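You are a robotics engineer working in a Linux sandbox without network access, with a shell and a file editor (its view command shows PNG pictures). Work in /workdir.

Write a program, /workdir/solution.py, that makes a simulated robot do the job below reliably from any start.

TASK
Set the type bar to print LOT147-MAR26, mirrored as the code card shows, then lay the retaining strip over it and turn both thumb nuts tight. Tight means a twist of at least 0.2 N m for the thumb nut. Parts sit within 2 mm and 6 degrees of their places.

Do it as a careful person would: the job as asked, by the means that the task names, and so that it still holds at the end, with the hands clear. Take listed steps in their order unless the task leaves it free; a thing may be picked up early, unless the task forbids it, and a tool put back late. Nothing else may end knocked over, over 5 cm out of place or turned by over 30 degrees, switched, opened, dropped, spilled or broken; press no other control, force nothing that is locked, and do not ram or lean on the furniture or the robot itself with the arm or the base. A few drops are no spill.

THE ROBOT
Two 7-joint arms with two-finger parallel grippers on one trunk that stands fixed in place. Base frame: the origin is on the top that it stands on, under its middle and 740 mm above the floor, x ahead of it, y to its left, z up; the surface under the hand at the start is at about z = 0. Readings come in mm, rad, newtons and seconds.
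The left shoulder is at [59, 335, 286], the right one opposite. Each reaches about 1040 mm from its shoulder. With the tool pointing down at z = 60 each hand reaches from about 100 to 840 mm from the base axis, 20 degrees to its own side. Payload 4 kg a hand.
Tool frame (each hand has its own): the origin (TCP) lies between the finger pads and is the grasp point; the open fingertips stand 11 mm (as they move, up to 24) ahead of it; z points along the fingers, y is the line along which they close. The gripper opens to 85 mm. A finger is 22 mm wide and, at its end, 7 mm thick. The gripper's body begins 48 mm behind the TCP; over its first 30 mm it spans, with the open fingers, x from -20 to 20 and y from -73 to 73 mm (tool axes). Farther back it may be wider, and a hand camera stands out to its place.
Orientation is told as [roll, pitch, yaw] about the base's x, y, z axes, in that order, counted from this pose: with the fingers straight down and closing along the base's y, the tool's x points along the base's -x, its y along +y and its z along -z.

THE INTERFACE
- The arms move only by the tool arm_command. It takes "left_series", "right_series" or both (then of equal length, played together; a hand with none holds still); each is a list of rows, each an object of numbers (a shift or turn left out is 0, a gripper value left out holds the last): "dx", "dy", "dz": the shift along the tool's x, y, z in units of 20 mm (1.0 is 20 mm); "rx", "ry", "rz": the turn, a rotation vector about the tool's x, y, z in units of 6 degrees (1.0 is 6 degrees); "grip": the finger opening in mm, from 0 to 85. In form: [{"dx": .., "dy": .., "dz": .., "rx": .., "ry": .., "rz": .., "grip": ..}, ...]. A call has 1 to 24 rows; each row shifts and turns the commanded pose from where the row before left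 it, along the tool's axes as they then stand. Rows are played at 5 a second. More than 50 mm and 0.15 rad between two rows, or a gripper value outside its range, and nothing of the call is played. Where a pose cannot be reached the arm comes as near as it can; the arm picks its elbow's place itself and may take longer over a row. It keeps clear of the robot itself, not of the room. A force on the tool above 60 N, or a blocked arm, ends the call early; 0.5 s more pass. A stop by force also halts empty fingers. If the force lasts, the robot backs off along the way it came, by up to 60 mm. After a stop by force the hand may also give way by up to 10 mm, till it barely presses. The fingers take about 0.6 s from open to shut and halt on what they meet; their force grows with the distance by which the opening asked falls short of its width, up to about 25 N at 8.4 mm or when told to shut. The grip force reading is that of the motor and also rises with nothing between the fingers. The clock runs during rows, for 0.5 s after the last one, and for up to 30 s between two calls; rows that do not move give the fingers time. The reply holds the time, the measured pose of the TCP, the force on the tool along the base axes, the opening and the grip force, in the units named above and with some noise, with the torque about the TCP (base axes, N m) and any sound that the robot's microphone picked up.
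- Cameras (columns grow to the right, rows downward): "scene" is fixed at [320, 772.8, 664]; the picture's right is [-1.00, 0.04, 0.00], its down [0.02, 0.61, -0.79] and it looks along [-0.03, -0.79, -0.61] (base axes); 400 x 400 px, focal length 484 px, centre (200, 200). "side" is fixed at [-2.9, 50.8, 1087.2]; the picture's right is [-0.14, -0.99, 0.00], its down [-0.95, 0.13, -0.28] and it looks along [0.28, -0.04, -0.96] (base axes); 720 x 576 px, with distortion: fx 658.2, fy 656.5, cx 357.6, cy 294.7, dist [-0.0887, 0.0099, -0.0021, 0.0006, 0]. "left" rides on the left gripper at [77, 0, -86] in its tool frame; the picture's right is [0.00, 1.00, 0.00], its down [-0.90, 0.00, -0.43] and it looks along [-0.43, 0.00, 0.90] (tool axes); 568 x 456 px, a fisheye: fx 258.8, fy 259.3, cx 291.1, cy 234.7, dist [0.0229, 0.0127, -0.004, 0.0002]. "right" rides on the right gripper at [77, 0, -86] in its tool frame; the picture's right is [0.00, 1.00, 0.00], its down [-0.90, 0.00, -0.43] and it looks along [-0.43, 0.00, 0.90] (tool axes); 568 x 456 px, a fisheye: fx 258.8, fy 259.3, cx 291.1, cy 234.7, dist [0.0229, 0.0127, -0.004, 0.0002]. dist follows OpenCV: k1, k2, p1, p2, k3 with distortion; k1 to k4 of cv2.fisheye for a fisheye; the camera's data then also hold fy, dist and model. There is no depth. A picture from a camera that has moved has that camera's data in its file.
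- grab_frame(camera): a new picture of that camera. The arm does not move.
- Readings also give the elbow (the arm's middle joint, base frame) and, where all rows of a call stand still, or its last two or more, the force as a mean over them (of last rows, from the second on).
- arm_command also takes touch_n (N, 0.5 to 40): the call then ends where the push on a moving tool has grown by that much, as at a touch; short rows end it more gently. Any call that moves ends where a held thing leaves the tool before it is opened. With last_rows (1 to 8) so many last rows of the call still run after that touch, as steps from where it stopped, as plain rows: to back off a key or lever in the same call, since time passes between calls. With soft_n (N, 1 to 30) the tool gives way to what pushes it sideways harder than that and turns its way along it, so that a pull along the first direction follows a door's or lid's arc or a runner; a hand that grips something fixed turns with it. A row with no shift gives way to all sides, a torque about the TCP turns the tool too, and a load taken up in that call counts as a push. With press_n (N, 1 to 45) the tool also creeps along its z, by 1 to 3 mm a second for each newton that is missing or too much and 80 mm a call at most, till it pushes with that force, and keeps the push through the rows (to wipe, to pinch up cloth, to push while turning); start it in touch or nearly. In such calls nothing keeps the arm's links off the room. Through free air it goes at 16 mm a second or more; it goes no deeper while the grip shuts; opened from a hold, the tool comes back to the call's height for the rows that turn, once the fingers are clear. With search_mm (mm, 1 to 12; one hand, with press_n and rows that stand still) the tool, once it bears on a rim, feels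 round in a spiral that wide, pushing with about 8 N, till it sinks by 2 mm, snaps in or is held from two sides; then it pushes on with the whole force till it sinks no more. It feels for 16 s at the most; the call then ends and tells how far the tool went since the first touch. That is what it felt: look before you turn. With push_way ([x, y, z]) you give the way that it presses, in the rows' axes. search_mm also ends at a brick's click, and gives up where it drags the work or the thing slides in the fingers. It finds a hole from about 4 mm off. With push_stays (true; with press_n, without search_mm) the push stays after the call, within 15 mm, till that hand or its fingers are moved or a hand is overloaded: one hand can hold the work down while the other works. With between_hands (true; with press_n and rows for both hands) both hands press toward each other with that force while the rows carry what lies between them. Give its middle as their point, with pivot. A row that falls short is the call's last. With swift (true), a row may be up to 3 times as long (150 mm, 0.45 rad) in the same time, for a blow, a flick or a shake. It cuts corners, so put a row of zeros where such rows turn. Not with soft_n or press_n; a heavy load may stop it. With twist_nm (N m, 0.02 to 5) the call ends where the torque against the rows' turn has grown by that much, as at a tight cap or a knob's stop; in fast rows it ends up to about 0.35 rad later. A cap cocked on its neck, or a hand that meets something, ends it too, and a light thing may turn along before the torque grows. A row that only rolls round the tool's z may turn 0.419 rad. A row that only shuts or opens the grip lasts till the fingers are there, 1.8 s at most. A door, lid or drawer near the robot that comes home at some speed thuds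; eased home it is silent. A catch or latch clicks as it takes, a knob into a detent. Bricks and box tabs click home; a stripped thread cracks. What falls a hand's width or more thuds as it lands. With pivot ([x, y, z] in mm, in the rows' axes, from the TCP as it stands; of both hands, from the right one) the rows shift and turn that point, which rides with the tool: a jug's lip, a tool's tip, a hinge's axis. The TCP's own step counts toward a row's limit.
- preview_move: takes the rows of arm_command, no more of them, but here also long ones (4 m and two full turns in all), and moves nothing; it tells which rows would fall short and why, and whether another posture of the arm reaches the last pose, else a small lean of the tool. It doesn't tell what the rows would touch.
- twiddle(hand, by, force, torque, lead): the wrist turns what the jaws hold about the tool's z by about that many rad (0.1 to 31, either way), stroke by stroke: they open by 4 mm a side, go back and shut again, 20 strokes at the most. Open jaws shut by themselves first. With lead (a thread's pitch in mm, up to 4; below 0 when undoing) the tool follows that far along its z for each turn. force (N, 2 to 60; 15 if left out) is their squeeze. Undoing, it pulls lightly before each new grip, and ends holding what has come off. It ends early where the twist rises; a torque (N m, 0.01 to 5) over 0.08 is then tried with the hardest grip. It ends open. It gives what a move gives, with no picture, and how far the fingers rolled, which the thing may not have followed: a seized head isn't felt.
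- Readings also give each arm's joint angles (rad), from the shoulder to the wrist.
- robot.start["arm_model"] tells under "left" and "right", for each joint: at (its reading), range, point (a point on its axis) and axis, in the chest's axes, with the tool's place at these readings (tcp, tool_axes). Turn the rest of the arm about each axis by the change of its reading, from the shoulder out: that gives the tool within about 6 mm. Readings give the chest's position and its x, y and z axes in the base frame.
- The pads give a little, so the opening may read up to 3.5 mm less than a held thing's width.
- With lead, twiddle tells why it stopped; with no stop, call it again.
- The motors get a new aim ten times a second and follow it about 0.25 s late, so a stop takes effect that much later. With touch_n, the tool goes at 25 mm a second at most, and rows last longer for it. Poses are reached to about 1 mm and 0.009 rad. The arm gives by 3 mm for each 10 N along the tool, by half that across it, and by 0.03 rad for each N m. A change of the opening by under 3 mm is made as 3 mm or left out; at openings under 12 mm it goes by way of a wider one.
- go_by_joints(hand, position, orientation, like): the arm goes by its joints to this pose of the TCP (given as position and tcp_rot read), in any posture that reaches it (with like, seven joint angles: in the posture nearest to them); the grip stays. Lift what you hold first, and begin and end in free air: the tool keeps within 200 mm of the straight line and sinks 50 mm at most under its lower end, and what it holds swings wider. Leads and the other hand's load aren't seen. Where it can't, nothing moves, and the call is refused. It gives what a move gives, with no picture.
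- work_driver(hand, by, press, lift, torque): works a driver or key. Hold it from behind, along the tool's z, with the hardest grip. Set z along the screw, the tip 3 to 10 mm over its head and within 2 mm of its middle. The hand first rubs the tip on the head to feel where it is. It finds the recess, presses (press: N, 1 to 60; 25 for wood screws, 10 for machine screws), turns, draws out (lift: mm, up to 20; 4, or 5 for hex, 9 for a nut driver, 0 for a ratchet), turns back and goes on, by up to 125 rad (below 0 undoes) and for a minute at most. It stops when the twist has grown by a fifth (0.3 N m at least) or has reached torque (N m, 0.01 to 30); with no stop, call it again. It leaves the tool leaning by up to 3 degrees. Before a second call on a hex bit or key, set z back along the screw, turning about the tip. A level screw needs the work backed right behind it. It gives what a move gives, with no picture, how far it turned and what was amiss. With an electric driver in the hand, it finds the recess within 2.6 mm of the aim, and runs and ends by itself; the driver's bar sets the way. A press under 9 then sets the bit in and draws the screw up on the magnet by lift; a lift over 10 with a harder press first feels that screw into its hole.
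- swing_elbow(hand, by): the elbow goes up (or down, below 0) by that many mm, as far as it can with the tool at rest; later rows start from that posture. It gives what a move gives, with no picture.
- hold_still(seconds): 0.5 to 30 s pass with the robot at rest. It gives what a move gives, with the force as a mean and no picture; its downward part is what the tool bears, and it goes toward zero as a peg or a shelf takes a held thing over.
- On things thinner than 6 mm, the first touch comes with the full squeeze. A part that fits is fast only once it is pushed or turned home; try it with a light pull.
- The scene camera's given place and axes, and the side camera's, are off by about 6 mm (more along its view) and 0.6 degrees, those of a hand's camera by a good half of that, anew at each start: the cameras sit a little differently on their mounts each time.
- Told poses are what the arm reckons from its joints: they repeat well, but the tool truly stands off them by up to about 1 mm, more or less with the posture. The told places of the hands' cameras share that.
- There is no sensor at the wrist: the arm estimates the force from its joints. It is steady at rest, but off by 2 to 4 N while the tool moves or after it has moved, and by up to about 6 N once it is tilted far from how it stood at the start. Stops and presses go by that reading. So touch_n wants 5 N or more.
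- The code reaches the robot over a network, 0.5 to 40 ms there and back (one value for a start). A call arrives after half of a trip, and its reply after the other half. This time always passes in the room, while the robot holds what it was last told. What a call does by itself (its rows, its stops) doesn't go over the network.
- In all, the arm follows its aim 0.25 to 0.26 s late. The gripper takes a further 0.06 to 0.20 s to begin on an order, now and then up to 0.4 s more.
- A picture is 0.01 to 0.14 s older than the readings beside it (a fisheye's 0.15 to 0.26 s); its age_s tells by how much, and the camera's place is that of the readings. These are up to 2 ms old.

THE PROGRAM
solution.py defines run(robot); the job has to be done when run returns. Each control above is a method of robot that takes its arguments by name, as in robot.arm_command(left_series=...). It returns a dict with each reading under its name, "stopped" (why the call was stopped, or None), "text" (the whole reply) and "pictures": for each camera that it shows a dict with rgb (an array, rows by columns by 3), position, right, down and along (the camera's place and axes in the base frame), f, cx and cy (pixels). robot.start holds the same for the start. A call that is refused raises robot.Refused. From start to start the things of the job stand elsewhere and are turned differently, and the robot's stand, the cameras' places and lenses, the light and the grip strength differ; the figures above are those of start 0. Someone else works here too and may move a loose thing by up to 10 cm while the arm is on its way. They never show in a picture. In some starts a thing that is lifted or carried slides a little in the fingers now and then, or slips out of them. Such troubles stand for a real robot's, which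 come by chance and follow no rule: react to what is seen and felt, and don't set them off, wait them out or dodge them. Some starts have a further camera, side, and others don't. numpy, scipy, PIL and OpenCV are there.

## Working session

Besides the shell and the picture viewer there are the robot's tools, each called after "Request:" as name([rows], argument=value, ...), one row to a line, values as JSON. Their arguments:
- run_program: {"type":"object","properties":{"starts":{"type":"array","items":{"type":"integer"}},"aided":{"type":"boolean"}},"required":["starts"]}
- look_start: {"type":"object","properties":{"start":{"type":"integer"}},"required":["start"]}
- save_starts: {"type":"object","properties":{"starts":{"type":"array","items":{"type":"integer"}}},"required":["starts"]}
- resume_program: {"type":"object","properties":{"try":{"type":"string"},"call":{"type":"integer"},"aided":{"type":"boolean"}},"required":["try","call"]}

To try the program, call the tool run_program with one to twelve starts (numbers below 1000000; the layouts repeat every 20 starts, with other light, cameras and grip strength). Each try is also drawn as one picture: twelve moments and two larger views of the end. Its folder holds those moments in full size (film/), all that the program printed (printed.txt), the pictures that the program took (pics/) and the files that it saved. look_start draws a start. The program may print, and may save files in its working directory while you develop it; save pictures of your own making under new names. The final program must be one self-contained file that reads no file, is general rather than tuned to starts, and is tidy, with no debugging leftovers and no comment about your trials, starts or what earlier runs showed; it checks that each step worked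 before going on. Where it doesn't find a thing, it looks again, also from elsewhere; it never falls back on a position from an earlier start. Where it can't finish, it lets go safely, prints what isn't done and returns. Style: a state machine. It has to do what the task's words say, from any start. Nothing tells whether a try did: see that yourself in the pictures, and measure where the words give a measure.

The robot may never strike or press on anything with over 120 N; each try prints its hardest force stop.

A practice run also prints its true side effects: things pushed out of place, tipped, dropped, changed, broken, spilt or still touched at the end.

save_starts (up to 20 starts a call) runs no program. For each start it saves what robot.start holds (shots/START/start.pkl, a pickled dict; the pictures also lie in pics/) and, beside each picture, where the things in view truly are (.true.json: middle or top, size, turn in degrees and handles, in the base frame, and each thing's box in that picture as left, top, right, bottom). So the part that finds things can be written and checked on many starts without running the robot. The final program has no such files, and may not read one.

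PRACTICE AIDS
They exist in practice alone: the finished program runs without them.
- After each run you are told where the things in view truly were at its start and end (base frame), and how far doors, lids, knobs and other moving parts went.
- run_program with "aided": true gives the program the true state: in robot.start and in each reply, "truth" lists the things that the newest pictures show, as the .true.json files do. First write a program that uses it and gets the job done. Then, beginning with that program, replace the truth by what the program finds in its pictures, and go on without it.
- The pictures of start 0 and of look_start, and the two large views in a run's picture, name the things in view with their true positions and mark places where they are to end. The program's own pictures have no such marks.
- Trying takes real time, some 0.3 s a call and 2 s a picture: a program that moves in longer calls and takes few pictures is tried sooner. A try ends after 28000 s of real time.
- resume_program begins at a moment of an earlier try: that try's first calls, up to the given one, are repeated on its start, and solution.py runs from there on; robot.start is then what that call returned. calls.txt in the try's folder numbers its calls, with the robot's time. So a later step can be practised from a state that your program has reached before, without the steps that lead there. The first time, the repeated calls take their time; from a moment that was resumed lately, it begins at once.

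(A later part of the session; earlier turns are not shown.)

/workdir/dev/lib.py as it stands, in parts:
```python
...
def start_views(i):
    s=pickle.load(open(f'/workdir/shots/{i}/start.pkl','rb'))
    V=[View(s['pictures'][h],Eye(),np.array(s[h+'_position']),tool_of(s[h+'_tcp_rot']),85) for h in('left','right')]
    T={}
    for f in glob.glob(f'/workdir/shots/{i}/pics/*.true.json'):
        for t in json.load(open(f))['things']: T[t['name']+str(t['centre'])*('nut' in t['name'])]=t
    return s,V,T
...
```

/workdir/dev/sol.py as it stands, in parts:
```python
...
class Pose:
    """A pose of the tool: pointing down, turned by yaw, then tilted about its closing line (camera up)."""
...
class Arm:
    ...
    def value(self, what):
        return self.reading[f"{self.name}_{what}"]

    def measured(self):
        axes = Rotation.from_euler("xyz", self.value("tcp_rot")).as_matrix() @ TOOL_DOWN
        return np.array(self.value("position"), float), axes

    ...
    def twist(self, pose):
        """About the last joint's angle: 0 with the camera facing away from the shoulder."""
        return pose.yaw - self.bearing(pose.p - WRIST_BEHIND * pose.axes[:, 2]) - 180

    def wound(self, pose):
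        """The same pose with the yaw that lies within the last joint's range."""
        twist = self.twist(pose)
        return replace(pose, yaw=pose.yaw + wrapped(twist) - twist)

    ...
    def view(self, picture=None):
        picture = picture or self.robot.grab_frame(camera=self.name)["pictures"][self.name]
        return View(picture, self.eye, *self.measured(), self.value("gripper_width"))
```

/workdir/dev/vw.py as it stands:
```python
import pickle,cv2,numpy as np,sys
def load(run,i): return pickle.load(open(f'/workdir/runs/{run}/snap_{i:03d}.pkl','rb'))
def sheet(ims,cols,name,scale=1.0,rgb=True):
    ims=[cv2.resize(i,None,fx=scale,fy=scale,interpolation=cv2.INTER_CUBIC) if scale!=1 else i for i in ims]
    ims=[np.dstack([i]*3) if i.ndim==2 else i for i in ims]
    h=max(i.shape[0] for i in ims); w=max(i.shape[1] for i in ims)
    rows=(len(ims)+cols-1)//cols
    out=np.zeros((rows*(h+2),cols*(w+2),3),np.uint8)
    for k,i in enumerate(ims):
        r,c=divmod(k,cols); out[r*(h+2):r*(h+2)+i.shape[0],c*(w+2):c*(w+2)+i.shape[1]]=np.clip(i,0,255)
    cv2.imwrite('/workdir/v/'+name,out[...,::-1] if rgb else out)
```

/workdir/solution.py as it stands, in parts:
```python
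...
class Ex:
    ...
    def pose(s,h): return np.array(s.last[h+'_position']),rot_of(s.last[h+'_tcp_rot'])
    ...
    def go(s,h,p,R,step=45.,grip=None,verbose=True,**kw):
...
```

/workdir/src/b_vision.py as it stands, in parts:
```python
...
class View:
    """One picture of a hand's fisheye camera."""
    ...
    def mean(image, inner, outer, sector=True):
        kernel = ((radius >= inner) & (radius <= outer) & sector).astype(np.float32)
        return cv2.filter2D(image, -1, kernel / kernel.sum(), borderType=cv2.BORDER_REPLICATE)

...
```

```bash
cd /workdir; cat src/b_vision.py
```

```text
# ---------------------------------------------------------------- vision

def sample(image, pixels):
    """The image at these (column, row) pairs."""
    count = pixels.size // 2
    rows = np.resize(pixels.astype(np.float32), (count // 256 + 1, 256, 2))
    values = cv2.remap(image, rows, None, cv2.INTER_LINEAR, borderMode=cv2.BORDER_REPLICATE)
    return values.reshape((-1,) + image.shape[2:])[:count].reshape(pixels.shape[:-1] + image.shape[2:])


class Eye:
    """What is known of one hand's camera: the error of its mount and its colours for wood and paper."""

    def __init__(self):
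        self.mount = np.zeros(6)
        self.wood, self.paper = -0.45, 0.0


class View:
    """One picture of a hand's fisheye camera."""

    def __init__(self, picture, eye, tcp, tool, opening):
        self.eye, self.tcp, self.tool, self.opening = eye, tcp, tool, opening
        rgb = np.asarray(picture["rgb"], np.float32)[..., :3]
        self.light = rgb.mean(axis=2)
        self.colour = np.log(cv2.GaussianBlur(rgb, (0, 0), 0.6) + 6)
        self.blueness = self.colour[..., 2] - self.colour[..., 0]
        u, _, v = np.linalg.svd(np.array([picture["right"], picture["down"], picture["along"]], float).T)
        self.told_axes, self.told_place = u @ v, np.array(picture["position"], float)
        self.focal = np.array([picture["f"], picture.get("fy", picture["f"])], float)
        self.centre = np.array([picture["cx"], picture["cy"]], float)
        self.lens = np.array(picture["dist"][:4], float)

    @property
    def tone(self):
        """Blueness on a scale with the table's wood at 0 and white paper at 1."""
        return (self.blueness - np.float32(self.eye.wood)) / np.float32(self.eye.paper - self.eye.wood)

    @property
    def place(self):
        return self.told_place + self.told_axes @ self.eye.mount[:3]

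    def in_camera(self, points, mount=None):
        mount = self.eye.mount if mount is None else mount
        return ((points - self.told_place) @ self.told_axes - mount[:3]) @ Rotation.from_rotvec(mount[3:]).as_matrix()

    def project(self, points, mount=None):
        q = self.in_camera(points, mount)
        off = np.hypot(q[..., 0], q[..., 1]) + 1e-9
        angle = np.arctan2(off, q[..., 2])
        a2, k = angle ** 2, self.lens
        bent = angle * (1 + a2 * (k[0] + a2 * (k[1] + a2 * (k[2] + a2 * k[3]))))
        return q[..., :2] * (bent / off)[..., None] * self.focal + self.centre

    def sees(self, points):
        """Which points lie in the picture and are not hidden by the gripper."""
        q, pixels = self.in_camera(points), self.project(points)
        seen = q[..., 2] > 0.5 * np.linalg.norm(q, axis=-1)
        seen &= np.all((pixels > 4) & (pixels < np.array(self.light.shape[::-1]) - 5), axis=-1)
        origin, ray = (self.place - self.tcp) @ self.tool, (points - self.place) @ self.tool
        tip, half = tip_ahead(self.opening), self.opening / 2
        for x, front in ((20.0, -10.0), (12.0, tip + 2), (-12.0, tip + 2)):
            part = (x - origin[0]) / np.minimum(ray[..., 0], -1e-6)
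            y, z = np.abs(origin[1] + part * ray[..., 1]), origin[2] + part * ray[..., 2]
            finger = (z < front) & (y > half - 1) & (y < half + 12 + 0.8 * (tip - z))
            seen &= ~((part < 1) & (finger | (z < -45)))
        return seen

    def at(self, image, points):
        return sample(image, self.project(points))

    def at_height(self, point, height):
        """The point of that height on the line of sight through a point."""
        ray = point - self.place
        return self.place + ray * ((height - self.place[2]) / ray[..., 2])[..., None]


def mosaic(views, points, channel):
    """A channel at these points, each from the view that looks at it most steeply, and which points were seen."""
    values, best = None, np.zeros(points.shape[:-1])
    for view in views:
        ray = view.place - points
        steep = np.where(view.sees(points), ray[..., 2] / np.linalg.norm(ray, axis=-1), 0.0)
        seen = view.at(getattr(view, channel), points)
        values = np.zeros_like(seen) if values is None else values
        better = steep > best
        values[better], best[better] = seen[better], steep[better]
    return values, best > 0


def disc(radius):
    return cv2.getStructuringElement(cv2.MORPH_ELLIPSE, (2 * radius + 1, 2 * radius + 1))


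def morph(mask, operation, radius):
    return cv2.morphologyEx(mask.astype(np.uint8), operation, disc(radius)).astype(bool)


def blobs(mask, least):
    """The connected parts of a mask with at least that many cells, the largest first."""
    labels, count = ndimage.label(mask)
    sizes = np.bincount(labels.ravel(), minlength=count + 1)[1:]
    return [labels == i + 1 for i in np.argsort(-sizes) if sizes[i] >= least]


def peaks(score, least, spacing):
    """The cells of a score's local maxima, the highest first."""
    cells = np.argwhere((score >= ndimage.maximum_filter(score, spacing)) & (score > least))
    return sorted(map(tuple, cells), key=lambda cell: -score[cell])


def long_box(points):
    """The place and size of the least rectangle round level points, its x axis toward the robot's right."""
    (x, y), (a, b), yaw = cv2.minAreaRect(points[:, :2].astype(np.float32))
    if a < b:
        a, b, yaw = b, a, yaw + 90
    return Place(np.array([x, y, 0.0]), wrapped(yaw + 90, 180) - 90), (a, b)


def learn_colours(view):
    """Takes the camera's colours from a view of the table with a card at its far side."""
    points = grid(250, 300, 4) + [view.place[0] + 60, view.place[1], 0]
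    values = view.at(view.blueness, points)[view.sees(points) & (view.at(view.light, points) > 45)]
    levels = np.arange(-1.4, 0.8, 0.01)
    counts = ndimage.gaussian_filter1d(np.histogram(values, np.r_[levels, 0.8] - 0.005)[0].astype(float), 3)
    wood = levels[np.argmax(counts * (levels < np.percentile(values, 45)))]
    view.eye.wood = wood
    tops = counts * (counts >= ndimage.maximum_filter1d(counts, 11)) * (np.abs(levels - wood - 0.55) < 0.3)
    view.eye.paper = levels[np.argmax(tops)] if tops.any() else wood + 0.45


def find_edges(image, pixels, window):
    """Finds the falling edge next to each row of pixels: a point on it, its normal and its contrast per pixel."""
    tangent = pixels[:, -1] - pixels[:, 0]
    normal = tangent[:, ::-1] * [-1, 1] / (np.linalg.norm(tangent, axis=1, keepdims=True) + 1e-9)
    offsets = np.arange(-window - 1, window + 1.01, 0.25)
    profile = sample(image, pixels[:, :, None] + normal[:, None, None] * offsets[:, None]).mean(axis=1)
    fall = -4 * ndimage.gaussian_filter1d(profile, 2.0, axis=1, order=1, mode="nearest")
    tops = np.where(fall >= ndimage.maximum_filter1d(fall, 3, axis=1), fall, 0) * (np.abs(offsets) <= window)
    top = np.argmax(tops * np.exp(-0.5 * (offsets / (0.6 * window)) ** 2), axis=1).clip(1, len(offsets) - 2)
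    rows = np.arange(len(pixels))
    before, peak, after = fall[rows, top - 1], fall[rows, top], fall[rows, top + 1]
    offset = offsets[top] + 0.125 * (before - after) / np.minimum(before - 2 * peak + after, -1e-9)
    return pixels.mean(axis=1) + normal * offset[:, None], normal, tops[rows, top]


def fit_edges(images, project, usable, start, doubt, contrast, windows):
    """Fits a model's parameters so that its edges, which project(parameters) draws into each image, lie on
    falling edges there. Gives the parameters and the share of the usable edges that agree."""
    fitted = prior = np.array(start, float)
    for window in windows:
        found = [find_edges(image, pixels, window) for image, pixels in zip(images, project(fitted))]
        points, normals, contrasts = (np.concatenate(part) for part in zip(*found))
        good = usable & (contrasts > contrast)

        def misses(x):
            return ((np.concatenate(project(x)).mean(axis=1) - points) * normals).sum(axis=1)[good]

        def residuals(x):
            miss = misses(x) / (0.25 * window)
            return np.r_[np.sign(miss) * np.sqrt(np.log1p(miss ** 2)), (x - prior) / doubt]

        fitted = least_squares(residuals, fitted, x_scale=doubt, max_nfev=12).x
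    return fitted, np.sum(np.abs(misses(fitted)) < 0.6) / max(1, usable.sum())


def best_shift(view, image, edges, reach, heights):
    """The shift of level edges, up to reach and by one of the heights, that lays them best on falling edges."""
    shifts = np.array([grid(reach, reach, 1.0) + height * UP for height in heights]).reshape(-1, 1, 1, 3)
    run = edges[:, 1] - edges[:, 0]
    outward = 0.9 * np.cross(run, UP) / np.linalg.norm(run, axis=1, keepdims=True)
    points = along(edges, 3)
    keep = view.sees(points).all(axis=1)
    inside, outside = (view.at(image, shifts + (points + side * outward[:, None])[keep]) for side in (-1, 1))
    fall = (inside - outside).mean(axis=2)
    return shifts[np.argmax((np.sign(fall) * np.sqrt(np.abs(fall))).sum(axis=1)), 0, 0]


BAR_EDGES = np.concatenate([outline(BAR_SIZE, (14, 2))] + [outline(POCKET_SIZE, centre=pocket_x(i))[:, ::-1]
                                                           for i in range(len(CODE))]) + BAR_TOP * UP
STRIP_EDGES = np.concatenate([outline(STRIP_SIZE, (14, 2)), outline(WINDOW_SIZE, (10, 1))[:, ::-1]])


def calibrate(views, bar):
    """Fits the camera's mount and the bar's place to views of the empty bar from several sides."""
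    eye, count = views[0].eye, len(views)
    points = along(BAR_EDGES)
    shifts = [best_shift(view, view.light, bar.point(BAR_EDGES), 9, range(-6, 7, 2)) for view in views]

    def project_each(x):
        return [view.project(Place(bar.p + shift + x[3 * i:3 * i + 3], bar.yaw + x[-1]).point(points))
                for i, (view, shift) in enumerate(zip(views, shifts))]

    def project_all(x):
        placed = Place(bar.p + [x[6], x[7], 0], bar.yaw + x[8]).point(points)
        return [view.project(placed + x[9 + 3 * i:12 + 3 * i], x[:6]) for i, view in enumerate(views)]

    images = [view.light for view in views]
    usable = np.concatenate([view.sees(bar.point(points) + shift).all(axis=1) for view, shift in zip(views, shifts)])
    rough, _ = fit_edges(images, project_each, usable, np.zeros(3 * count + 1), np.r_[[4.0] * 3 * count, 2.0], 2.5, (4, 3, 2))
    drawn = np.concatenate(project_each(rough)).mean(axis=1)[usable]
    doubt = np.r_[[4.0] * 3, [0.008] * 3, 20.0, 20.0, 3.0, [0.25] * 3 * count]
    start = np.r_[eye.mount, np.zeros(3 + 3 * count)]
    start = least_squares(lambda x: np.r_[(np.concatenate(project_all(x)).mean(axis=1)[usable] - drawn).ravel(),
                                          (x - start) / doubt], start, x_scale=doubt).x
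    start[9:] = 0
    x, share = fit_edges(images, project_all, usable, start, doubt, 2.5, (3, 2, 1.5, 1.2))
    return x[:6], Place(bar.p + [x[6], x[7], 0], bar.yaw + x[8]), share


def glyph_ink(sign, points, blur):
    """How dark a slug's face is at these points of its own frame."""
    gap = np.full(points.shape[:-1], np.inf)
    for stroke in FONT[sign]:
        corners = (np.array(stroke, float) - [2, 3]) * [-2, 2]
        for a, b in zip(corners[:-1], corners[1:]):
            part = np.clip((points[..., :2] - a) @ (b - a) / ((b - a) @ (b - a)), 0, 1)
            gap = np.minimum(gap, np.linalg.norm(points[..., :2] - a - part[..., None] * (b - a), axis=-1))
    return 1 / (1 + np.exp((gap - 1.05) / blur))


def unit(values):
    values = values - values.mean(axis=-1, keepdims=True)
    return values / (np.linalg.norm(values, axis=-1, keepdims=True) + 1e-6)


COARSE_FACE, FINE_FACE = grid(6, 8, 1.0), grid(5.5, 7.5, 0.5)
COARSE_GLYPHS = unit(np.array([-glyph_ink(sign, COARSE_FACE, 0.5).ravel() for sign in FONT]))
FINE_GLYPHS = {sign: unit(-glyph_ink(sign, FINE_FACE, 0.35).ravel()) for sign in FONT}


def fit_glyph(view, sign, face):
    """Refines the place of a face that shows this sign; gives it with the match, 1 at best."""
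    def moved(x):
        return Place(face.point([x[0], x[1], 0]), face.yaw + x[2])

    def residuals(x):
        return unit(view.at(view.light, moved(x).point(FINE_FACE)).ravel()) - FINE_GLYPHS[sign]

    x, steps = np.zeros(3), np.diag([0.25, 0.25, 2.0])
    for _ in range(6):
        slopes = np.array([residuals(x + step) - residuals(x - step) for step in steps]).T / 2
        x -= steps @ np.clip(np.linalg.lstsq(slopes, residuals(x), rcond=None)[0], -3, 3)
    return moved(x), 1 - 0.5 * np.sum(residuals(x) ** 2)


def read_face(view, point, reach=4):
    """The likeliest signs of a face near a point, as (match, sign, place of the face), the best first."""
    field, turns = grid(6 + reach, 8 + reach, 1.0), np.arange(0.0, 360.0, 10.0)
    soft = cv2.GaussianBlur(view.light, (0, 0), 0.6)
    patches = view.at(soft, np.array([Place(point, turn).point(field) for turn in turns]))
    windows = np.lib.stride_tricks.sliding_window_view(patches, COARSE_FACE.shape[:2], axis=(1, 2))
    match = unit(windows.reshape(windows.shape[:3] + (-1,))) @ COARSE_GLYPHS.T.astype(np.float32)
    readings = []
    for index in np.argsort(-match.max(axis=(0, 1, 2)))[:4]:
        turn, i, j = np.unravel_index(np.argmax(match[..., index]), match.shape[:3])
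        sign = list(FONT)[index]
        face, score = fit_glyph(view, sign, Place(point, turns[turn]).shifted(i - reach, j - reach))
        readings.append((score, sign, face))
    return sorted(readings, key=lambda reading: -reading[0])


def looks_like_face(view, sign, face):
    """Whether the whole face is in sight, with dark strokes on an even, pale ground."""
    points, ink = face.point(FINE_FACE), glyph_ink(sign, FINE_FACE, 0.35)
    light, ground = view.at(view.light, points), ink < 0.1
    white = np.median(light[ground])
    return bool(view.sees(points[::11, ::15]).all() and np.median(light[ink > 0.85]) < 0.72 * white
                and np.percentile(light[ground], 8) > 0.7 * white and np.median(view.at(view.tone, points)[ground]) > 0.4)


def find_faces(view, centre, reach, allowed):
    """Reads the upturned slug faces at the height of centre; allowed(points) tells where they may be."""
    points = grid(reach, reach, 1.0) + centre
    light, tone = view.at(view.light, points), view.at(view.tone, points)
    white = cv2.morphologyEx(light, cv2.MORPH_CLOSE, disc(3))
    pale = cv2.GaussianBlur((tone > 0.35).astype(np.float32), (0, 0), 3.0)
    ink = cv2.GaussianBlur(np.where(tone > 0.15, 1 - light / (white + 1), 0).astype(np.float32), (0, 0), 3.5)
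    score = ink * (pale > 0.6) * view.sees(points) * allowed(points)
    faces = []
    for cell in peaks(score, 0.04, 11)[:30]:
        best, second = read_face(view, points[cell])[:2]
        if best[0] > 0.75 and best[0] - second[0] > 0.04 and looks_like_face(view, *best[1:]):
            faces.append(best)
    return sorted(faces, key=lambda face: -face[0])


def find_nuts(views, centre, half_x, half_y, allowed):
    """Brass rings with a dark bore whose tops lie at the height of centre, as (score, middle), the best first."""
    step = 1.5
    points = grid(half_x, half_y, step) + centre
    offsets = grid(24, 24, step)
    radius, bearing = np.hypot(offsets[..., 0], offsets[..., 1]), np.arctan2(offsets[..., 1], offsets[..., 0])

    def mean(image, inner, outer, sector=True):
        kernel = ((radius >= inner) & (radius <= outer) & sector).astype(np.float32)
        return cv2.filter2D(image, -1, kernel / kernel.sum(), borderType=cv2.BORDER_REPLICATE)

    found = []
    for view in views:
        colour, tone = view.at(view.colour, points), view.at(view.tone, points)
        light = colour[..., :2].mean(axis=2)
        brass = np.dstack([1.5 * light, colour[..., 1] - colour[..., 2]])
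        rims = []
        for middle in np.arange(8) * math.pi / 4:
            sector = np.cos(bearing - middle) > 0.9
            rims.append(np.linalg.norm(mean(brass, 6, 11, sector) - mean(brass, 16, 21, sector), axis=2))
        rim = np.sort(rims, axis=0)[1:4].mean(axis=0)
        bore = np.min([mean(light, 5, 10, np.cos(bearing - middle) > 0.7) for middle in np.arange(4) * math.pi / 2], axis=0)
        score = np.sqrt(np.maximum(bore - mean(light, 0, 2.2), 0) * rim) * (mean(tone, 5, 11) < 0.25)
        score *= morph(view.sees(points), cv2.MORPH_ERODE, 7) & allowed(points)
        found += [(score[cell], points[cell]) for cell in peaks(score, 0.22, 15)]
    nuts = []
    for score, point in sorted(found, key=lambda nut: -nut[0]):
        if all(apart(point, other) > 20 for _, other in nuts):
            nuts.append((score, point))
    return nuts


def find_bore(view, top, reach=2.0):
    """The middle of a nut's bore near a point of its top, and how much darker it is than the brass."""
    shifts, patch = grid(reach, reach, 0.2).reshape(-1, 3), grid(6, 6, 0.5).reshape(-1, 3)
    radius = np.linalg.norm(patch, axis=1)
    light = view.at(view.light, top + shifts[:, None] + patch)
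    bore, brass = (light[:, ring].mean(axis=1) for ring in (radius <= NUT_BORE / 2, (radius > 3.4) & (radius < 5.5)))
    best = np.argmax(brass - bore)
    return top + shifts[best], 1 - bore[best] / (brass[best] + 1)


def find_strip(views, near):
    """The place of the blue strip in a region of points at about its height."""
    tone, seen = mosaic(views, near, "tone")
    for blob in blobs(morph(seen & (tone > 1.7), cv2.MORPH_CLOSE, 2), 500):
        place, size = long_box(near[blob])
        if abs(size[0] - STRIP_SIZE[0]) < 30 and abs(size[1] - STRIP_SIZE[1]) < 16:
            return place
    return None


def fit_strip(view, strip, doubt, reach):
    """Fits the strip's top face, from a guess of its place. Gives the place, the slopes of the face across
    and along it in degrees, and the share of its edges that agree. doubt is for x, y, z, yaw and the slopes."""
    blue = np.clip(view.tone, 1.0, None) * np.float32(30)
    top = STRIP_THICK * UP
    shift = best_shift(view, blue, strip.point(STRIP_EDGES + top), reach, [-12, -6, 0] if doubt[2] > 5 else [0])
    points, middle = along(STRIP_EDGES), strip.p + shift + top

    def placed(x):
        return middle + x[:3] + points @ Rotation.from_euler("xyz", [x[4], x[5], strip.yaw + x[3]], degrees=True).as_matrix().T

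    usable = view.sees(placed(np.zeros(6))).all(axis=1)
    x, share = fit_edges([blue], lambda x: [view.project(placed(x))], usable, np.zeros(6), np.array(doubt, float),
                         2.0, (7, 4, 2.5, 1.5))
    return Place(middle + x[:3] - top, strip.yaw + x[3]), x[4:], share
```

```bash
cd /workdir; cat src/c_arm.py; cat dev/lib.py
```

```text
# ---------------------------------------------------------------- arms

WRIST_BEHIND, NEAREST, FARTHEST, MOST_TWIST = 309.5, 253.0, 718.0, 178.0
STILL = {"dx": 0.0}


class Trouble(Exception):
    """A step that did not work."""


class Arm:
    """One arm with its hand camera. It keeps the commanded pose, from which the robot's rows count."""

    def __init__(self, name, robot):
        self.name, self.robot, self.eye = name, robot, Eye()
        model = robot.start["arm_model"][name]
        self.shoulder = np.array(robot.start["chest position"]) + [*model["point"][0][:2], model["point"][1][2]]
        self.side = math.copysign(1.0, self.shoulder[1])
        self.twist_sense = math.copysign(1.0, model["axis"][6][2])
        self.take_over(robot.start)
        self.opening = self.value("gripper_width")
        self.bar = None
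        self.grip_centre = 0.0

    def value(self, what):
        return self.reading[f"{self.name}_{what}"]

    def measured(self):
        axes = Rotation.from_euler("xyz", self.value("tcp_rot")).as_matrix() @ TOOL_DOWN
        return np.array(self.value("position"), float), axes

    def bearing(self, point):
        return math.degrees(math.atan2(point[1] - self.shoulder[1], point[0] - self.shoulder[0]))

    def twist(self, pose):
        """About the last joint's angle: 0 with the camera facing away from the shoulder."""
        return pose.yaw - self.bearing(pose.p - WRIST_BEHIND * pose.axes[:, 2]) - 180

    def wound(self, pose):
        """The same pose with the yaw that lies within the last joint's range."""
        twist = self.twist(pose)
        return replace(pose, yaw=pose.yaw + wrapped(twist) - twist)

    def stretch(self, pose):
        return np.linalg.norm(pose.p - WRIST_BEHIND * pose.axes[:, 2] - self.shoulder)

    def reaches(self, pose, slack=0.0):
        return NEAREST - slack < self.stretch(pose) < FARTHEST + slack and abs(self.twist(pose)) < MOST_TWIST + 5 * slack

    def strain(self, pose):
        """0 in the middle of the arm's range, about 1 at each of its limits."""
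        stretch = self.stretch(pose)
        return (max(0.0, 1 - min(stretch - NEAREST, FARTHEST - stretch) / 25) ** 2
                + max(0.0, (abs(self.twist(pose)) - 120) / 45) ** 2)

    def rows(self, poses):
        """The rows that lead through poses; a number among them sets the opening."""
        rows, p, axes = [], self.tcp, self.axes
        for pose in poses:
            if isinstance(pose, Pose):
                shift = (pose.p - p) @ axes / 20
                turn = Rotation.from_matrix(axes.T @ pose.axes).as_rotvec(degrees=True) / 6
                rows.append({key: round(float(v), 5) for key, v in zip(("dx", "dy", "dz", "rx", "ry", "rz"), [*shift, *turn])})
                p, axes = pose.p, pose.axes
            else:
                rows.append({"grip": float(pose)})
        return rows

    def take_over(self, reading):
        """Accepts a reply after which the commanded pose is the measured one."""
        self.reading = reading
        self.tcp, self.axes = p, axes = self.measured()
        rough = self.bearing(p) + 180 + self.twist_sense * math.degrees(self.value("joint angles")[6])
        yaw = rough + wrapped(math.degrees(math.atan2(-axes[0, 1], axes[1, 1])) - rough)
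        self.pose = Pose(p, yaw, math.degrees(math.atan2(axes[2, 0], -axes[2, 2])))

    def play(self, steps, opening=None, free=True, **guards):
        """Moves through poses and openings. Gives the reason where the robot stopped early, else None."""
        for first in range(0, len(steps), 24):
            part = steps[first:first + 24]
            rows = self.rows(part)
            if opening is not None and first == 0:
                rows[0]["grip"] = self.opening = float(opening)
            reading = self.robot.arm_command(**{f"{self.name}_series": rows}, **guards)
            self.opening = next((step for step in reversed(part) if not isinstance(step, Pose)), self.opening)
            if any("out of reach" in key for key in reading):
                self.take_over(reading)
                raise Trouble(f"the {self.name} hand could not reach its aim")
            if reading["stopped"]:
                self.take_over(reading)
                return reading["stopped"]
            self.reading = reading
            self.pose = next((step for step in reversed(part) if isinstance(step, Pose)), self.pose)
            self.tcp, self.axes = self.pose.p, self.pose.axes
        if free:
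            p, axes = self.measured()
            self.tcp = self.tcp + 0.3 * (p - self.tcp)
            self.axes = self.axes @ Rotation.from_rotvec(0.3 * Rotation.from_matrix(self.axes.T @ axes).as_rotvec()).as_matrix()
        return None

    def move(self, steps, opening=None, free=True):
        stopped = self.play(steps, opening, free)
        if stopped:
            raise Trouble(f"the {self.name} hand was stopped: {stopped}")

    def go(self, pose, opening=None, step=45.0):
        """Straight to a pose, to rest there."""
        self.move(line(self.pose, pose, step) + [pose] * 2, opening)

    def lower(self, quick, slow=0.0, force=6.0):
        """Goes down by quick, then more gently by slow, till it touches. Tells whether it did."""
        start, turn = self.pose, self.pose.raised(-quick)
        steps = (line(start, turn, 5.0) if quick > 0 else []) + (line(turn, turn.raised(-slow), 2.0) if slow > 0 else [])
        stopped = self.play(steps, touch_n=force)
        if stopped and "force on the tool changed" not in stopped:
            raise Trouble(f"the {self.name} hand was stopped: {stopped}")
        if stopped:
            self.pose = start.raised(self.tcp[2] - start.p[2])
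            self.tcp, self.axes = self.pose.p, self.pose.axes
        return bool(stopped)

    def feel_in(self, force, width):
        """Presses straight down and feels round for the hole under what the hand holds."""
        way = [float(v) for v in -UP @ self.axes]
        self.take_over(self.robot.arm_command(**{f"{self.name}_series": [STILL] * 2}, press_n=force,
                                              search_mm=width, push_way=way))

    def grip(self, opening):
        """Opens or shuts the fingers and gives the width at which they stand."""
        self.move([opening], free=False)
        return self.value("gripper_width")

    def view(self, picture=None):
        picture = picture or self.robot.grab_frame(camera=self.name)["pictures"][self.name]
        return View(picture, self.eye, *self.measured(), self.value("gripper_width"))
import sys,pickle,glob,json,numpy as np,cv2,types,os
sys.path.insert(0,'/workdir/dev')
from vw import sheet,load
def build():
    src=''.join(open(f).read() for f in sorted(glob.glob('/workdir/src/[a-y]_*.py')))
    open('/workdir/dev/sol.py','w').write(src)
build()
import sol
from sol import *
def tool_of(rpy): return Rotation.from_euler('xyz',rpy).as_matrix()@TOOL_DOWN
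def start_views(i):
    s=pickle.load(open(f'/workdir/shots/{i}/start.pkl','rb'))
    V=[View(s['pictures'][h],Eye(),np.array(s[h+'_position']),tool_of(s[h+'_tcp_rot']),85) for h in('left','right')]
    T={}
    for f in glob.glob(f'/workdir/shots/{i}/pics/*.true.json'):
        for t in json.load(open(f))['things']: T[t['name']+str(t['centre'])*('nut' in t['name'])]=t
    return s,V,T
NAMES=dict(zip('letter l,letter o,letter t,figure one,figure four,figure seven,dash,letter m,letter a,letter r,figure two,figure six,figure three,figure five,letter f'.split(','),'LOT147-MAR2635F'))
```

```bash
cd /workdir; cat dev/base.py; cat dev/base2.py; cat dev/ex8.py; cat dev/vw.py; ls runs/003_start0 runs/004_start0 runs/007_start0 | head -100
```

```text
import math, time, pickle
import numpy as np, cv2
from scipy.spatial.transform import Rotation as Rot
R0=np.diag([-1.,1.,-1.])
def rot_of(rpy): return Rot.from_euler('xyz',rpy).as_matrix()@R0
def down(yaw,pitch=0,roll=0): return rot_of([0,0,math.radians(yaw)])@Rot.from_euler('xy',[roll,pitch],degrees=True).as_matrix()
class Ex:
    def __init__(s,robot):
        s.r=robot; s.last=robot.start; s.n=0; s.log=[]
    def pose(s,h): return np.array(s.last[h+'_position']),rot_of(s.last[h+'_tcp_rot'])
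    def rows(s,h,p,R,step=45.,astep=0.14,grip=None,frm=None):
        p0,Ra=frm or s.pose(h)
        rv=Rot.from_matrix(Ra.T@R).as_rotvec()
        n=max(1,math.ceil(np.linalg.norm(p-p0)/step),math.ceil(np.linalg.norm(rv)/astep))
        out=[]
        for i in range(n):
            Ri=Ra@Rot.from_rotvec(rv*i/n).as_matrix()
            d=Ri.T@(p-p0)/n/20; w=np.degrees(rv/n)/6
            row=dict(dx=d[0],dy=d[1],dz=d[2],rx=w[0],ry=w[1],rz=w[2])
            row={k:float(v) for k,v in row.items()}
            if grip is not None: row['grip']=float(grip)
            out.append(row)
        return out
    def go(s,h,p,R,step=45.,grip=None,verbose=True,**kw):
        p=np.array(p,float)
        rows=s.rows(h,p,R,step,grip=grip)
        for i in range(0,len(rows),24):
            t=time.time()
            s.last=s.r.arm_command(**{h+'_series':rows[i:i+24]},**kw)
            if s.last['stopped']: break
        q,Q=s.pose(h)
        if verbose: print(h,'go',p.round(1),'err',(q-p).round(2),np.degrees(Rot.from_matrix(Q@R.T).as_rotvec()).round(2),'q',s.last[h+'_joint angles'],'F',s.last[h+'_ft_force'],'w',s.last[h+'_gripper_width'],'t',s.last['time'],s.last['stopped'],list(s.last['pictures']),'rt %.1f'%(time.time()-t))
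    def grip(s,h,g):
        s.last=s.r.arm_command(**{h+'_series':[dict(grip=float(g))]})
        print('grip',g,s.last[h+'_gripper_width'],s.last[h+'_grasp_force'],s.last['time'])
    def snap(s,cam,tag=''):
        t=time.time()
        r=s.r.grab_frame(camera=cam)
        p=dict(r['pictures'][cam])
        if cam in('left','right'):
            p['tcp']=np.array(r.get(cam+'_position',s.last[cam+'_position'])); p['rpy']=np.array(r.get(cam+'_tcp_rot',s.last[cam+'_tcp_rot']))
        p['cam']=cam; p['tag']=tag; p['truth']=r.get('truth')
        pickle.dump(p,open(f'snap_{s.n:03d}.pkl','wb'))
        print('snap',s.n,cam,tag,'rt %.1f'%(time.time()-t), r.get('time')); s.n+=1
        return r
class Ex2(Ex):
    def __init__(s,robot):
        Ex.__init__(s,robot); s.cmd={h:s.pose(h) for h in('left','right')}
    def show(s,h,tag):
        L=s.last
        print(tag,L[h+'_position'],L[h+'_tcp_rot'],'F',L[h+'_ft_force'],'T',L[h+'_ft_torque'],'w',L[h+'_gripper_width'],L[h+'_grasp_force'],'t',L['time'],L['stopped'],{k:v for k,v in L.items() if not k.startswith(('left_','right_','chest','text','time','stopped','pictures','truth','left j','right j'))})
    def mv(s,h,p,R=None,step=45.,grip=None,still=0,tag=None,**kw):
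        p=np.array(p,float); R=s.cmd[h][1] if R is None else R
        rows=s.rows(h,p,R,step,grip=grip,frm=s.cmd[h])+[dict(dx=0.)]*still
        for i in range(0,len(rows),24):
            s.last=s.r.arm_command(**{h+'_series':rows[i:i+24]},**kw)
            if s.last['stopped']: break
        q,Q=s.pose(h)
        if any('out of reach' in k for k in s.last): print(s.last['text']); raise SystemExit
        if s.last['stopped']: s.cmd[h]=(np.r_[p[:2],q[2]],R)
        else: s.cmd[h]=(p+0.25*(q-p)*(np.linalg.norm(q-p)<1.2),R)
        if tag: s.show(h,tag)
    def raw(s,h,rows,tag,**kw):
        s.last=s.r.arm_command(**{h+'_series':rows},**kw); s.show(h,tag); s.cmd[h]=s.pose(h) if kw else s.cmd[h]
    def fine(s,h,p,R=None,tol=0.25):
        p=np.array(p,float)
        s.mv(h,p,R,still=2)
        for k in range(8):
            if np.abs(s.pose(h)[0]-p)[:2].max()<tol: break
            s.last=s.r.arm_command(**{h+'_series':[dict(dz=-.15)]}); s.cmd[h]=(s.cmd[h][0]+[0,0,3],s.cmd[h][1]); s.mv(h,p,still=2)
        s.show(h,'fine%d'%k)
    def true(s,h,name):
        r=s.snap(h,name)
        print('   TRUE',[(t['centre'],t['yaw'],t['tilt'],t['foot_top_z']) for t in r['truth'] if name in t['name']])
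def run(robot):
    e=Ex2(robot); h='right'
    def tn(tag,names=('nut','letter l')):
        r=e.snap(h,tag)
        for t in r['truth']:
            if any(n in t['name'] for n in names) and t['centre'][1]<0: print('   TRUE',t['name'],t['centre'],t['yaw'],t['tilt'])
    def show(tag):
        L=e.last
        print(tag,L[h+'_position'],round(math.degrees(L[h+'_tcp_rot'][2]),1),'T',L[h+'_ft_torque'],'w',L[h+'_gripper_width'],L[h+'_grasp_force'],'t',L['time'],(L['stopped'] or '')[:270],[(k,L[k]) for k in L if not k.startswith(('left','right','chest','text','time','stopped','pictures','truth'))])
    e.last=robot.hold_still(seconds=0.5); e.cmd[h]=e.pose(h)
    for tq in (0.2,0.25,0.3,0.4,0.6,1.0):
        e.cmd[h]=e.pose(h)
        e.mv(h,[215.0,-123.8,67.2],down(-58),still=2,grip=33); show('start')
        e.last=robot.twiddle(hand=h,by=1.0,force=60,torque=tq,lead=1.0); show('tw%.2f'%tq); tn('tw')
import pickle,cv2,numpy as np,sys
def load(run,i): return pickle.load(open(f'/workdir/runs/{run}/snap_{i:03d}.pkl','rb'))
def sheet(ims,cols,name,scale=1.0,rgb=True):
    ims=[cv2.resize(i,None,fx=scale,fy=scale,interpolation=cv2.INTER_CUBIC) if scale!=1 else i for i in ims]
    ims=[np.dstack([i]*3) if i.ndim==2 else i for i in ims]
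    h=max(i.shape[0] for i in ims); w=max(i.shape[1] for i in ims)
    rows=(len(ims)+cols-1)//cols
    out=np.zeros((rows*(h+2),cols*(w+2),3),np.uint8)
    for k,i in enumerate(ims):
        r,c=divmod(k,cols); out[r*(h+2):r*(h+2)+i.shape[0],c*(w+2):c*(w+2)+i.shape[1]]=np.clip(i,0,255)
    cv2.imwrite('/workdir/v/'+name,out[...,::-1] if rgb else out)
runs/003_start0:
calls.txt
film
film.png
pics
printed.txt
snap_000.pkl
snap_001.pkl
snap_002.pkl
snap_003.pkl
snap_004.pkl
snap_005.pkl
snap_006.pkl
snap_007.pkl
snap_008.pkl
snap_009.pkl
snap_010.pkl
snap_011.pkl
snap_012.pkl
snap_013.pkl
snap_014.pkl
snap_015.pkl
snap_016.pkl
snap_017.pkl
snap_018.pkl
snap_019.pkl
snap_020.pkl
solution.py

runs/004_start0:
calls.txt
film
film.png
pics
printed.txt
snap_000.pkl
snap_001.pkl
snap_002.pkl
snap_003.pkl
snap_004.pkl
snap_005.pkl
snap_006.pkl
snap_007.pkl
snap_008.pkl
snap_009.pkl
snap_010.pkl
snap_011.pkl
snap_012.pkl
snap_013.pkl
snap_014.pkl
snap_015.pkl
snap_016.pkl
snap_017.pkl
snap_018.pkl
snap_019.pkl
snap_020.pkl
snap_021.pkl
snap_022.pkl
snap_023.pkl
snap_024.pkl
snap_025.pkl
solution.py

runs/007_start0:
calls.txt
film
film.png
pics
printed.txt
snap_000.pkl
snap_001.pkl
snap_002.pkl
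snap_003.pkl
snap_004.pkl
snap_005.pkl
snap_006.pkl
snap_007.pkl
snap_008.pkl
snap_009.pkl
snap_010.pkl
snap_011.pkl
snap_012.pkl
snap_013.pkl
snap_014.pkl
snap_015.pkl
snap_016.pkl
snap_017.pkl
snap_018.pkl
snap_019.pkl
snap_020.pkl
snap_021.pkl
snap_022.pkl
snap_023.pkl
snap_024.pkl
solution.py
```

View /workdir/start0/pics/000_scene.png

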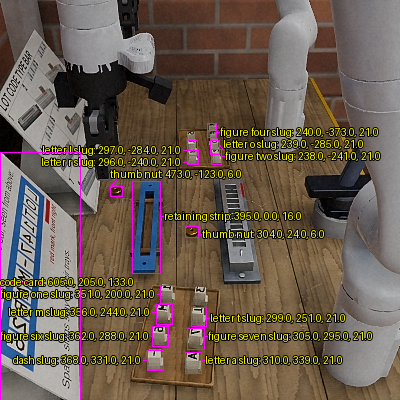

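View /workdir/start0/pics/000_side.png

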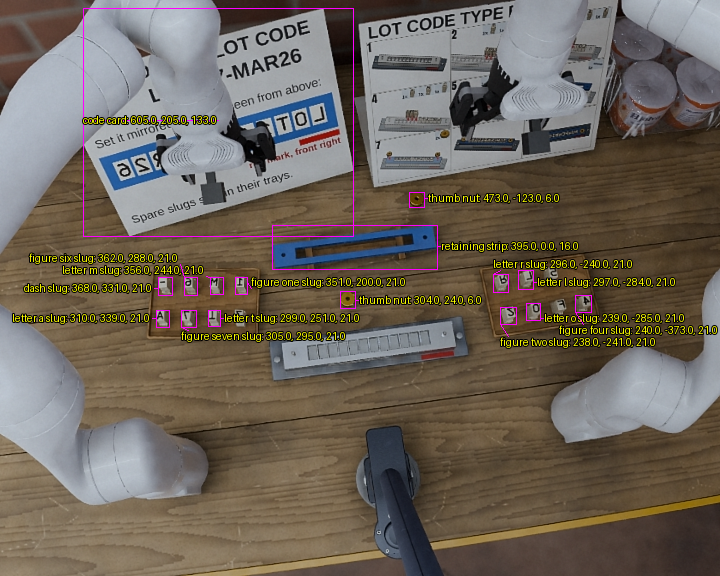

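```bash
cd /workdir; cat > dev/t5.py <<'E'
from lib import *
for i in range(20):
    s,V,T=start_views(i)
    def c(k): return [round(x) for x in T[k]['centre'][:2]]
    sl=[t for k,t in T.items() if 'slug' in k]
    L=[t['centre'] for t in sl if t['centre'][1]>0]; R=[t['centre'] for t in sl if t['centre'][1]<0]
    f=lambda a:(len(a),np.mean(a,0)[:2].round().tolist()) if a else None
    print(i,'strip',[c(k) for k in T if 'strip' in k],'nuts',[c(k) for k in T if 'nut' in k],'L',f(L),'R',f(R),'card',[(c(k),round(T[k]['yaw'])) for k in T if 'card' in k],'hands',[round(x) for x in s['left_position']],[round(x) for x in s['right_position']], 'side' in s['pictures'])
print([k for k in T]); print(T['code card'])
print(s.keys())
E
cd dev; python t5.py; cd ..; for r in 003 004 006 007 008 009; do python - <<E
import pickle,glob,numpy as np
out=[]
for f in sorted(glob.glob('/workdir/runs/${r}_start0/snap_*.pkl')):
    p=pickle.load(open(f,'rb'))
    if 'tcp' in p: out.append(f"{f[-7:-4]}:{p['cam'][0]}{p['tcp'].round().astype(int).tolist()}y{np.degrees(p['rpy'][2]):.0f}:{p['tag'][:8]}")
print('$r',' '.join(out[:28]))
E
done
```

```text
0 strip [[395, 0]] nuts [[304, 24], [473, -123]] L (7, [336.0, 278.0]) R (5, [262.0, -285.0]) card [([605, 205], -80)] hands [426, 173, 289] [415, -198, 341] True
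1 strip [[445, -100]] nuts [[485, -277], [378, -78]] L (7, [356.0, 205.0]) R (5, [276.0, -402.0]) card [([616, 99], -90)] hands [451, 90, 276] [354, -293, 338] True
2 strip [[445, -50]] nuts [[185, -247], [250, -268]] L (7, [367.0, 233.0]) R (5, [397.0, -300.0]) card [([614, 154], -85)] hands [447, 109, 271] [461, -288, 284] True
3 strip [[395, -50]] nuts [[150, 48], [293, -76]] L (8, [363.0, 219.0]) R (5, [254.0, -293.0]) card [] hands [422, 184, 273] [457, -294, 342] True
4 strip [[445, -50]] nuts [[221, 210], [152, -187]] L (7, [398.0, 222.0]) R (5, [388.0, -322.0]) card [] hands [361, 105, 358] [495, -225, 273] True
5 strip [[395, -100]] nuts [[312, -178], [425, 81]] L (7, [273.0, 195.0]) R (5, [269.0, -361.0]) card [([612, 123], -93)] hands [450, 94, 302] [456, -395, 356] True
6 strip [[445, 0]] nuts [[310, 248], [346, 94]] L (8, [439.0, 274.0]) R (5, [302.0, -243.0]) card [] hands [429, 165, 263] [488, -240, 310] True
7 strip [[395, 50]] nuts [[458, 252], [287, 20]] L (7, [334.0, 334.0]) R (5, [252.0, -250.0]) card [([618, 254], -92)] hands [402, 224, 340] [361, -107, 364] True
8 strip [[445, -100]] nuts [[377, -14], [225, -339]] L (7, [336.0, 164.0]) R (5, [378.0, -372.0]) card [([671, 76], -90)] hands [459, 29, 365] [364, -281, 346] True
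9 strip [[445, -50]] nuts [[516, 63], [521, -101]] L (8, [412.0, 226.0]) R (5, [349.0, -342.0]) card [] hands [446, 113, 282] [387, -249, 361] True
10 strip [[445, -50]] nuts [[323, -43], [347, -147]] L (7, [365.0, 262.0]) R (5, [336.0, -298.0]) card [([620, 153], -86)] hands [436, 147, 260] [488, -239, 298] True
11 strip [[445, -50]] nuts [[342, -92], [365, -2]] L (7, [316.0, 270.0]) R (5, [384.0, -330.0]) card [([640, 162], -105)] hands [439, 137, 277] [474, -265, 324] True
12 strip [[445, -50]] nuts [[264, 224], [317, 39]] L (7, [404.0, 238.0]) R (5, [398.0, -286.0]) card [] hands [429, 166, 353] [473, -268, 322] True
13 strip [[445, -50]] nuts [[529, 74], [466, 133]] L (7, [345.0, 262.0]) R (5, [364.0, -332.0]) card [] hands [437, 146, 295] [482, -252, 268] True
14 strip [[395, -50]] nuts [[110, 56], [336, -184]] L (7, [372.0, 218.0]) R (5, [246.0, -308.0]) card [] hands [367, 84, 352] [446, -312, 320] True
15 strip [[395, -50]] nuts [[460, -12], [285, -109]] L (7, [343.0, 220.0]) R (5, [248.0, -344.0]) card [([621, 174], -97)] hands [446, 110, 266] [465, -283, 362] True
16 strip [[345, 0]] nuts [[169, 223], [269, -133]] L (7, [333.0, 273.0]) R (5, [230.0, -257.0]) card [] hands [433, 156, 268] [436, -148, 255] True
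17 strip [[445, -50]] nuts [[372, 78], [515, -327]] L (7, [302.0, 242.0]) R (5, [363.0, -336.0]) card [([654, 161], -104)] hands [450, 96, 265] [492, -232, 310] True
18 strip [[445, 50]] nuts [[287, 280], [342, 109]] L (7, [414.0, 311.0]) R (5, [306.0, -247.0]) card [([634, 264], -85)] hands [490, 236, 286] [368, -79, 364] True
19 strip [[395, -50]] nuts [[458, -11], [212, 145]] L (7, [378.0, 214.0]) R (5, [247.0, -332.0]) card [] hands [370, 72, 338] [459, -292, 356] True
['letter l slug', 'letter o slug', 'letter t slug', 'figure one slug', 'figure four slug', 'figure seven slug', 'dash slug', 'letter m slug', 'letter a slug', 'letter r slug', 'figure two slug', 'figure six slug', 'retaining strip', 'thumb nut[458.0, -11.0, 6.0]', 'thumb nut[212.0, 145.0, 6.0]', 'type leaflet']
003 000:l[420, 201, 330]y0:card 001:r[420, -240, 300]y-0:leaflet 002:r[440, -241, 220]y0:leaflet 003:r[441, -150, 219]y0:leaflet 004:r[300, -299, 121]y0:tray 005:r[270, -299, 120]y-90:tray 006:r[297, -284, 65]y-90:tray 007:r[270, -300, 120]y-180:tray 008:r[270, -300, 121]y90:tray 009:r[230, -80, 119]y90:bar 010:r[230, 51, 121]y90:bar 011:r[230, -81, 120]y180:bar 012:r[230, -80, 119]y-90:bar 013:r[230, -80, 70]y-90:bar 014:r[230, 80, 69]y-90:bar 015:r[259, 0, 151]y0:bar 016:r[259, -81, 70]y-0:bar 017:r[260, 80, 70]y-0:bar 018:r[320, 24, 40]y0:nut 019:r[400, -80, 71]y-0:strip 020:r[419, -1, 140]y-0:strip
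004 000:r[214, -99, 70]y-90:bar 001:r[215, -100, 110]y-90:bar 002:r[215, -19, 70]y-90:bar 003:r[215, 60, 70]y-90:bar 004:r[215, 59, 150]y-90:bar 005:r[245, 20, 100]y-90:bar 006:r[200, -60, 110]y180:bar 007:r[216, -60, 71]y90:bar 008:r[215, 20, 69]y90:bar 009:r[215, 100, 70]y90:bar 010:r[215, -60, 149]y90:bar 011:r[185, 0, 100]y90:bar 012:r[200, -50, 101]y-135:bar 013:r[250, -50, 100]y-45:bar 014:r[292, 0, 150]y-0:bar 015:r[259, -60, 70]y-0:bar 016:r[260, 60, 70]y0:bar 017:r[292, 1, 100]y-0:bar 018:r[330, -120, 60]y0:bar 019:r[320, -120, 45]y0:g85 020:r[320, -120, 45]y0:g60 021:r[320, -120, 45]y0:g42 022:r[320, -120, 45]y0:g26 023:r[320, -120, 45]y-0:g18 024:r[320, -120, 45]y0:g10 025:r[319, -120, 45]y0:g0
006 000:r[297, -338, 80]y-90:glyph 001:r[273, -339, 79]y-90:glyph 002:r[331, -407, 80]y-90:glyph 003:r[273, -426, 80]y-90:glyph 004:r[333, -280, 53]y-86:open 005:r[298, -281, 114]y-86:letter l 006:r[266, -92, 78]y-90:beside 007:r[216, -90, 74]y-90:letter l 008:r[216, -90, 58]y-90:letter l 009:r[216, -91, 108]y-90:letter l 010:r[239, -252, 102]y-93:open 011:r[240, -281, 114]y-92:letter o 012:r[264, -71, 78]y-89:beside 013:r[215, -72, 74]y-89:letter o 014:r[214, -72, 58]y-89:letter o 015:r[215, -71, 58]y-90:letter o 016:r[216, -70, 106]y-90:letter o 017:r[236, -251, 102]y-90:open 018:r[238, -270, 105]y-90:figure f 019:r[257, 45, 66]y-89:beside 020:r[207, 43, 63]y-89:figure f 021:r[207, 44, 58]y-89:figure f 022:r[210, 36, 58]y-90:figure f 023:r[213, 34, 105]y-90:figure f 024:r[400, -2, 99]y-90:strip 025:r[397, -2, 29]y-90:strip 026:r[398, 1, 107]y-90:strip 027:r[218, 1, 88]y-90:strip
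007 000:r[297, -281, 44]y-86:open 001:r[297, -281, 113]y-86:letter l 002:r[266, -90, 78]y-90:beside 003:r[216, -90, 76]y-90:letter l 004:r[216, -90, 72]y-90:letter l 005:r[216, -90, 122]y-90:letter l 006:r[297, -237, 44]y-84:open 007:r[296, -237, 114]y-84:letter r 008:r[266, -72, 78]y-90:beside 009:r[216, -72, 76]y-90:letter r 010:r[216, -72, 73]y-90:letter r 011:r[214, -72, 62]y-90:letter r 012:r[215, -72, 111]y-90:letter r 013:r[352, 203, 43]y-96:open 014:r[353, 204, 114]y-96:figure o 015:r[265, -57, 78]y-90:beside 016:r[214, -58, 76]y-90:figure o 017:r[215, -57, 61]y-90:figure o 018:r[216, -58, 61]y-89:figure o 019:r[216, -57, 111]y-89:figure o 020:r[396, 0, 106]y-90:strip 021:r[396, 0, 37]y-90:strip 022:r[396, 0, 107]y-90:strip 023:r[216, 0, 84]y-90:strip 024:r[216, 0, 59]y-90:strip
008 000:r[305, 24, 95]y-90:above 001:r[305, 24, 26]y-90:at 002:r[305, 24, 105]y-90:held 003:r[216, 124, 80]y-90:hover 004:r[215, 124, 74]y-90:down 005:r[215, 124, 74]y90:tw 006:r[215, 124, 73]y91:tw 007:r[215, 123, 73]y91:tw
009 000:r[214, -123, 82]y-55:hover 001:r[215, -124, 75]y-55:down 002:r[215, -124, 75]y-125:t 003:r[216, -123, 74]y-125:t 004:r[216, -123, 73]y-125:t 005:r[215, -124, 72]y-125:t 006:r[215, -124, 71]y-82:t 007:r[215, -124, 71]y-63:c 008:r[215, -124, 71]y-71:c 009:r[215, -124, 71]y-79:c 010:r[215, -124, 71]y-63:c 011:r[215, -124, 71]y-71:c 012:r[215, -124, 71]y-79:c 013:r[215, -123, 70]y-63:c 014:r[215, -123, 70]y-71:c 015:r[215, -123, 70]y-79:c 016:r[216, -122, 71]y-79:endTraceback (most recent call last):
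  File "/workdir/dev/t5.py", line 9, in <module>
    print([k for k in T]); print(T['code card'])
                                 ~^^^^^^^^^^^^^
KeyError: 'code card'
```

```bash
cd /workdir; cat > dev/hook.py <<'E'


# ---- development hook
import pickle as _pickle, time as _time
_count = [0]
_tag = [""]
_truth = [None]


def _view(self, picture=None):
    truth = self.robot.start.get("truth")
    if picture is None:
        reply = self.robot.grab_frame(camera=self.name)
        picture, truth = reply["pictures"][self.name], reply.get("truth")
    _truth[0] = truth
    tcp, tool = self.measured()
    pic = dict(picture)
    pic["rgb"] = cv2.imencode(".png", np.asarray(picture["rgb"]))[1]
    _pickle.dump(dict(picture=pic, arm=self.name, tcp=tcp, tool=tool, opening=self.value("gripper_width"), truth=truth,
                      tag=_tag[0], mount=self.eye.mount.copy(), wood=self.eye.wood, paper=self.eye.paper,
                      time=self.reading["time"]), open(f"view_{_count[0]:03d}.pkl", "wb"))
    _count[0] += 1
    return View(picture, self.eye, tcp, tool, self.value("gripper_width"))


Arm.view = _view
E
cat > dev/ex9.py <<'E'

def run(robot):
    arms=[Arm(n,robot) for n in ("left","right")]
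    for a in arms:
        a.view(robot.start["pictures"][a.name])
    for a in arms:
        s=a.side
        a.go(Pose(np.array([340,s*200,max(290,a.pose.p[2])]),a.pose.yaw))
        for y in (200,380):
            a.go(a.wound(Pose(np.array([340,s*y,290.]),s*90)))
            a.view()
            print(a.name,a.value("position"),a.value("elbow"),a.value("joint angles"),a.reading["time"],round(a.twist(a.pose)))
        a.go(a.wound(Pose(np.array([210,s*550,330.]),180)))
        print(a.name,a.value("position"),a.value("elbow"),a.value("joint angles"),a.reading["time"],round(a.twist(a.pose)))
E
cat src/[a-c]_*.py dev/hook.py dev/ex9.py > solution.py; python -c "import solution"
```

```text
(no output)
```

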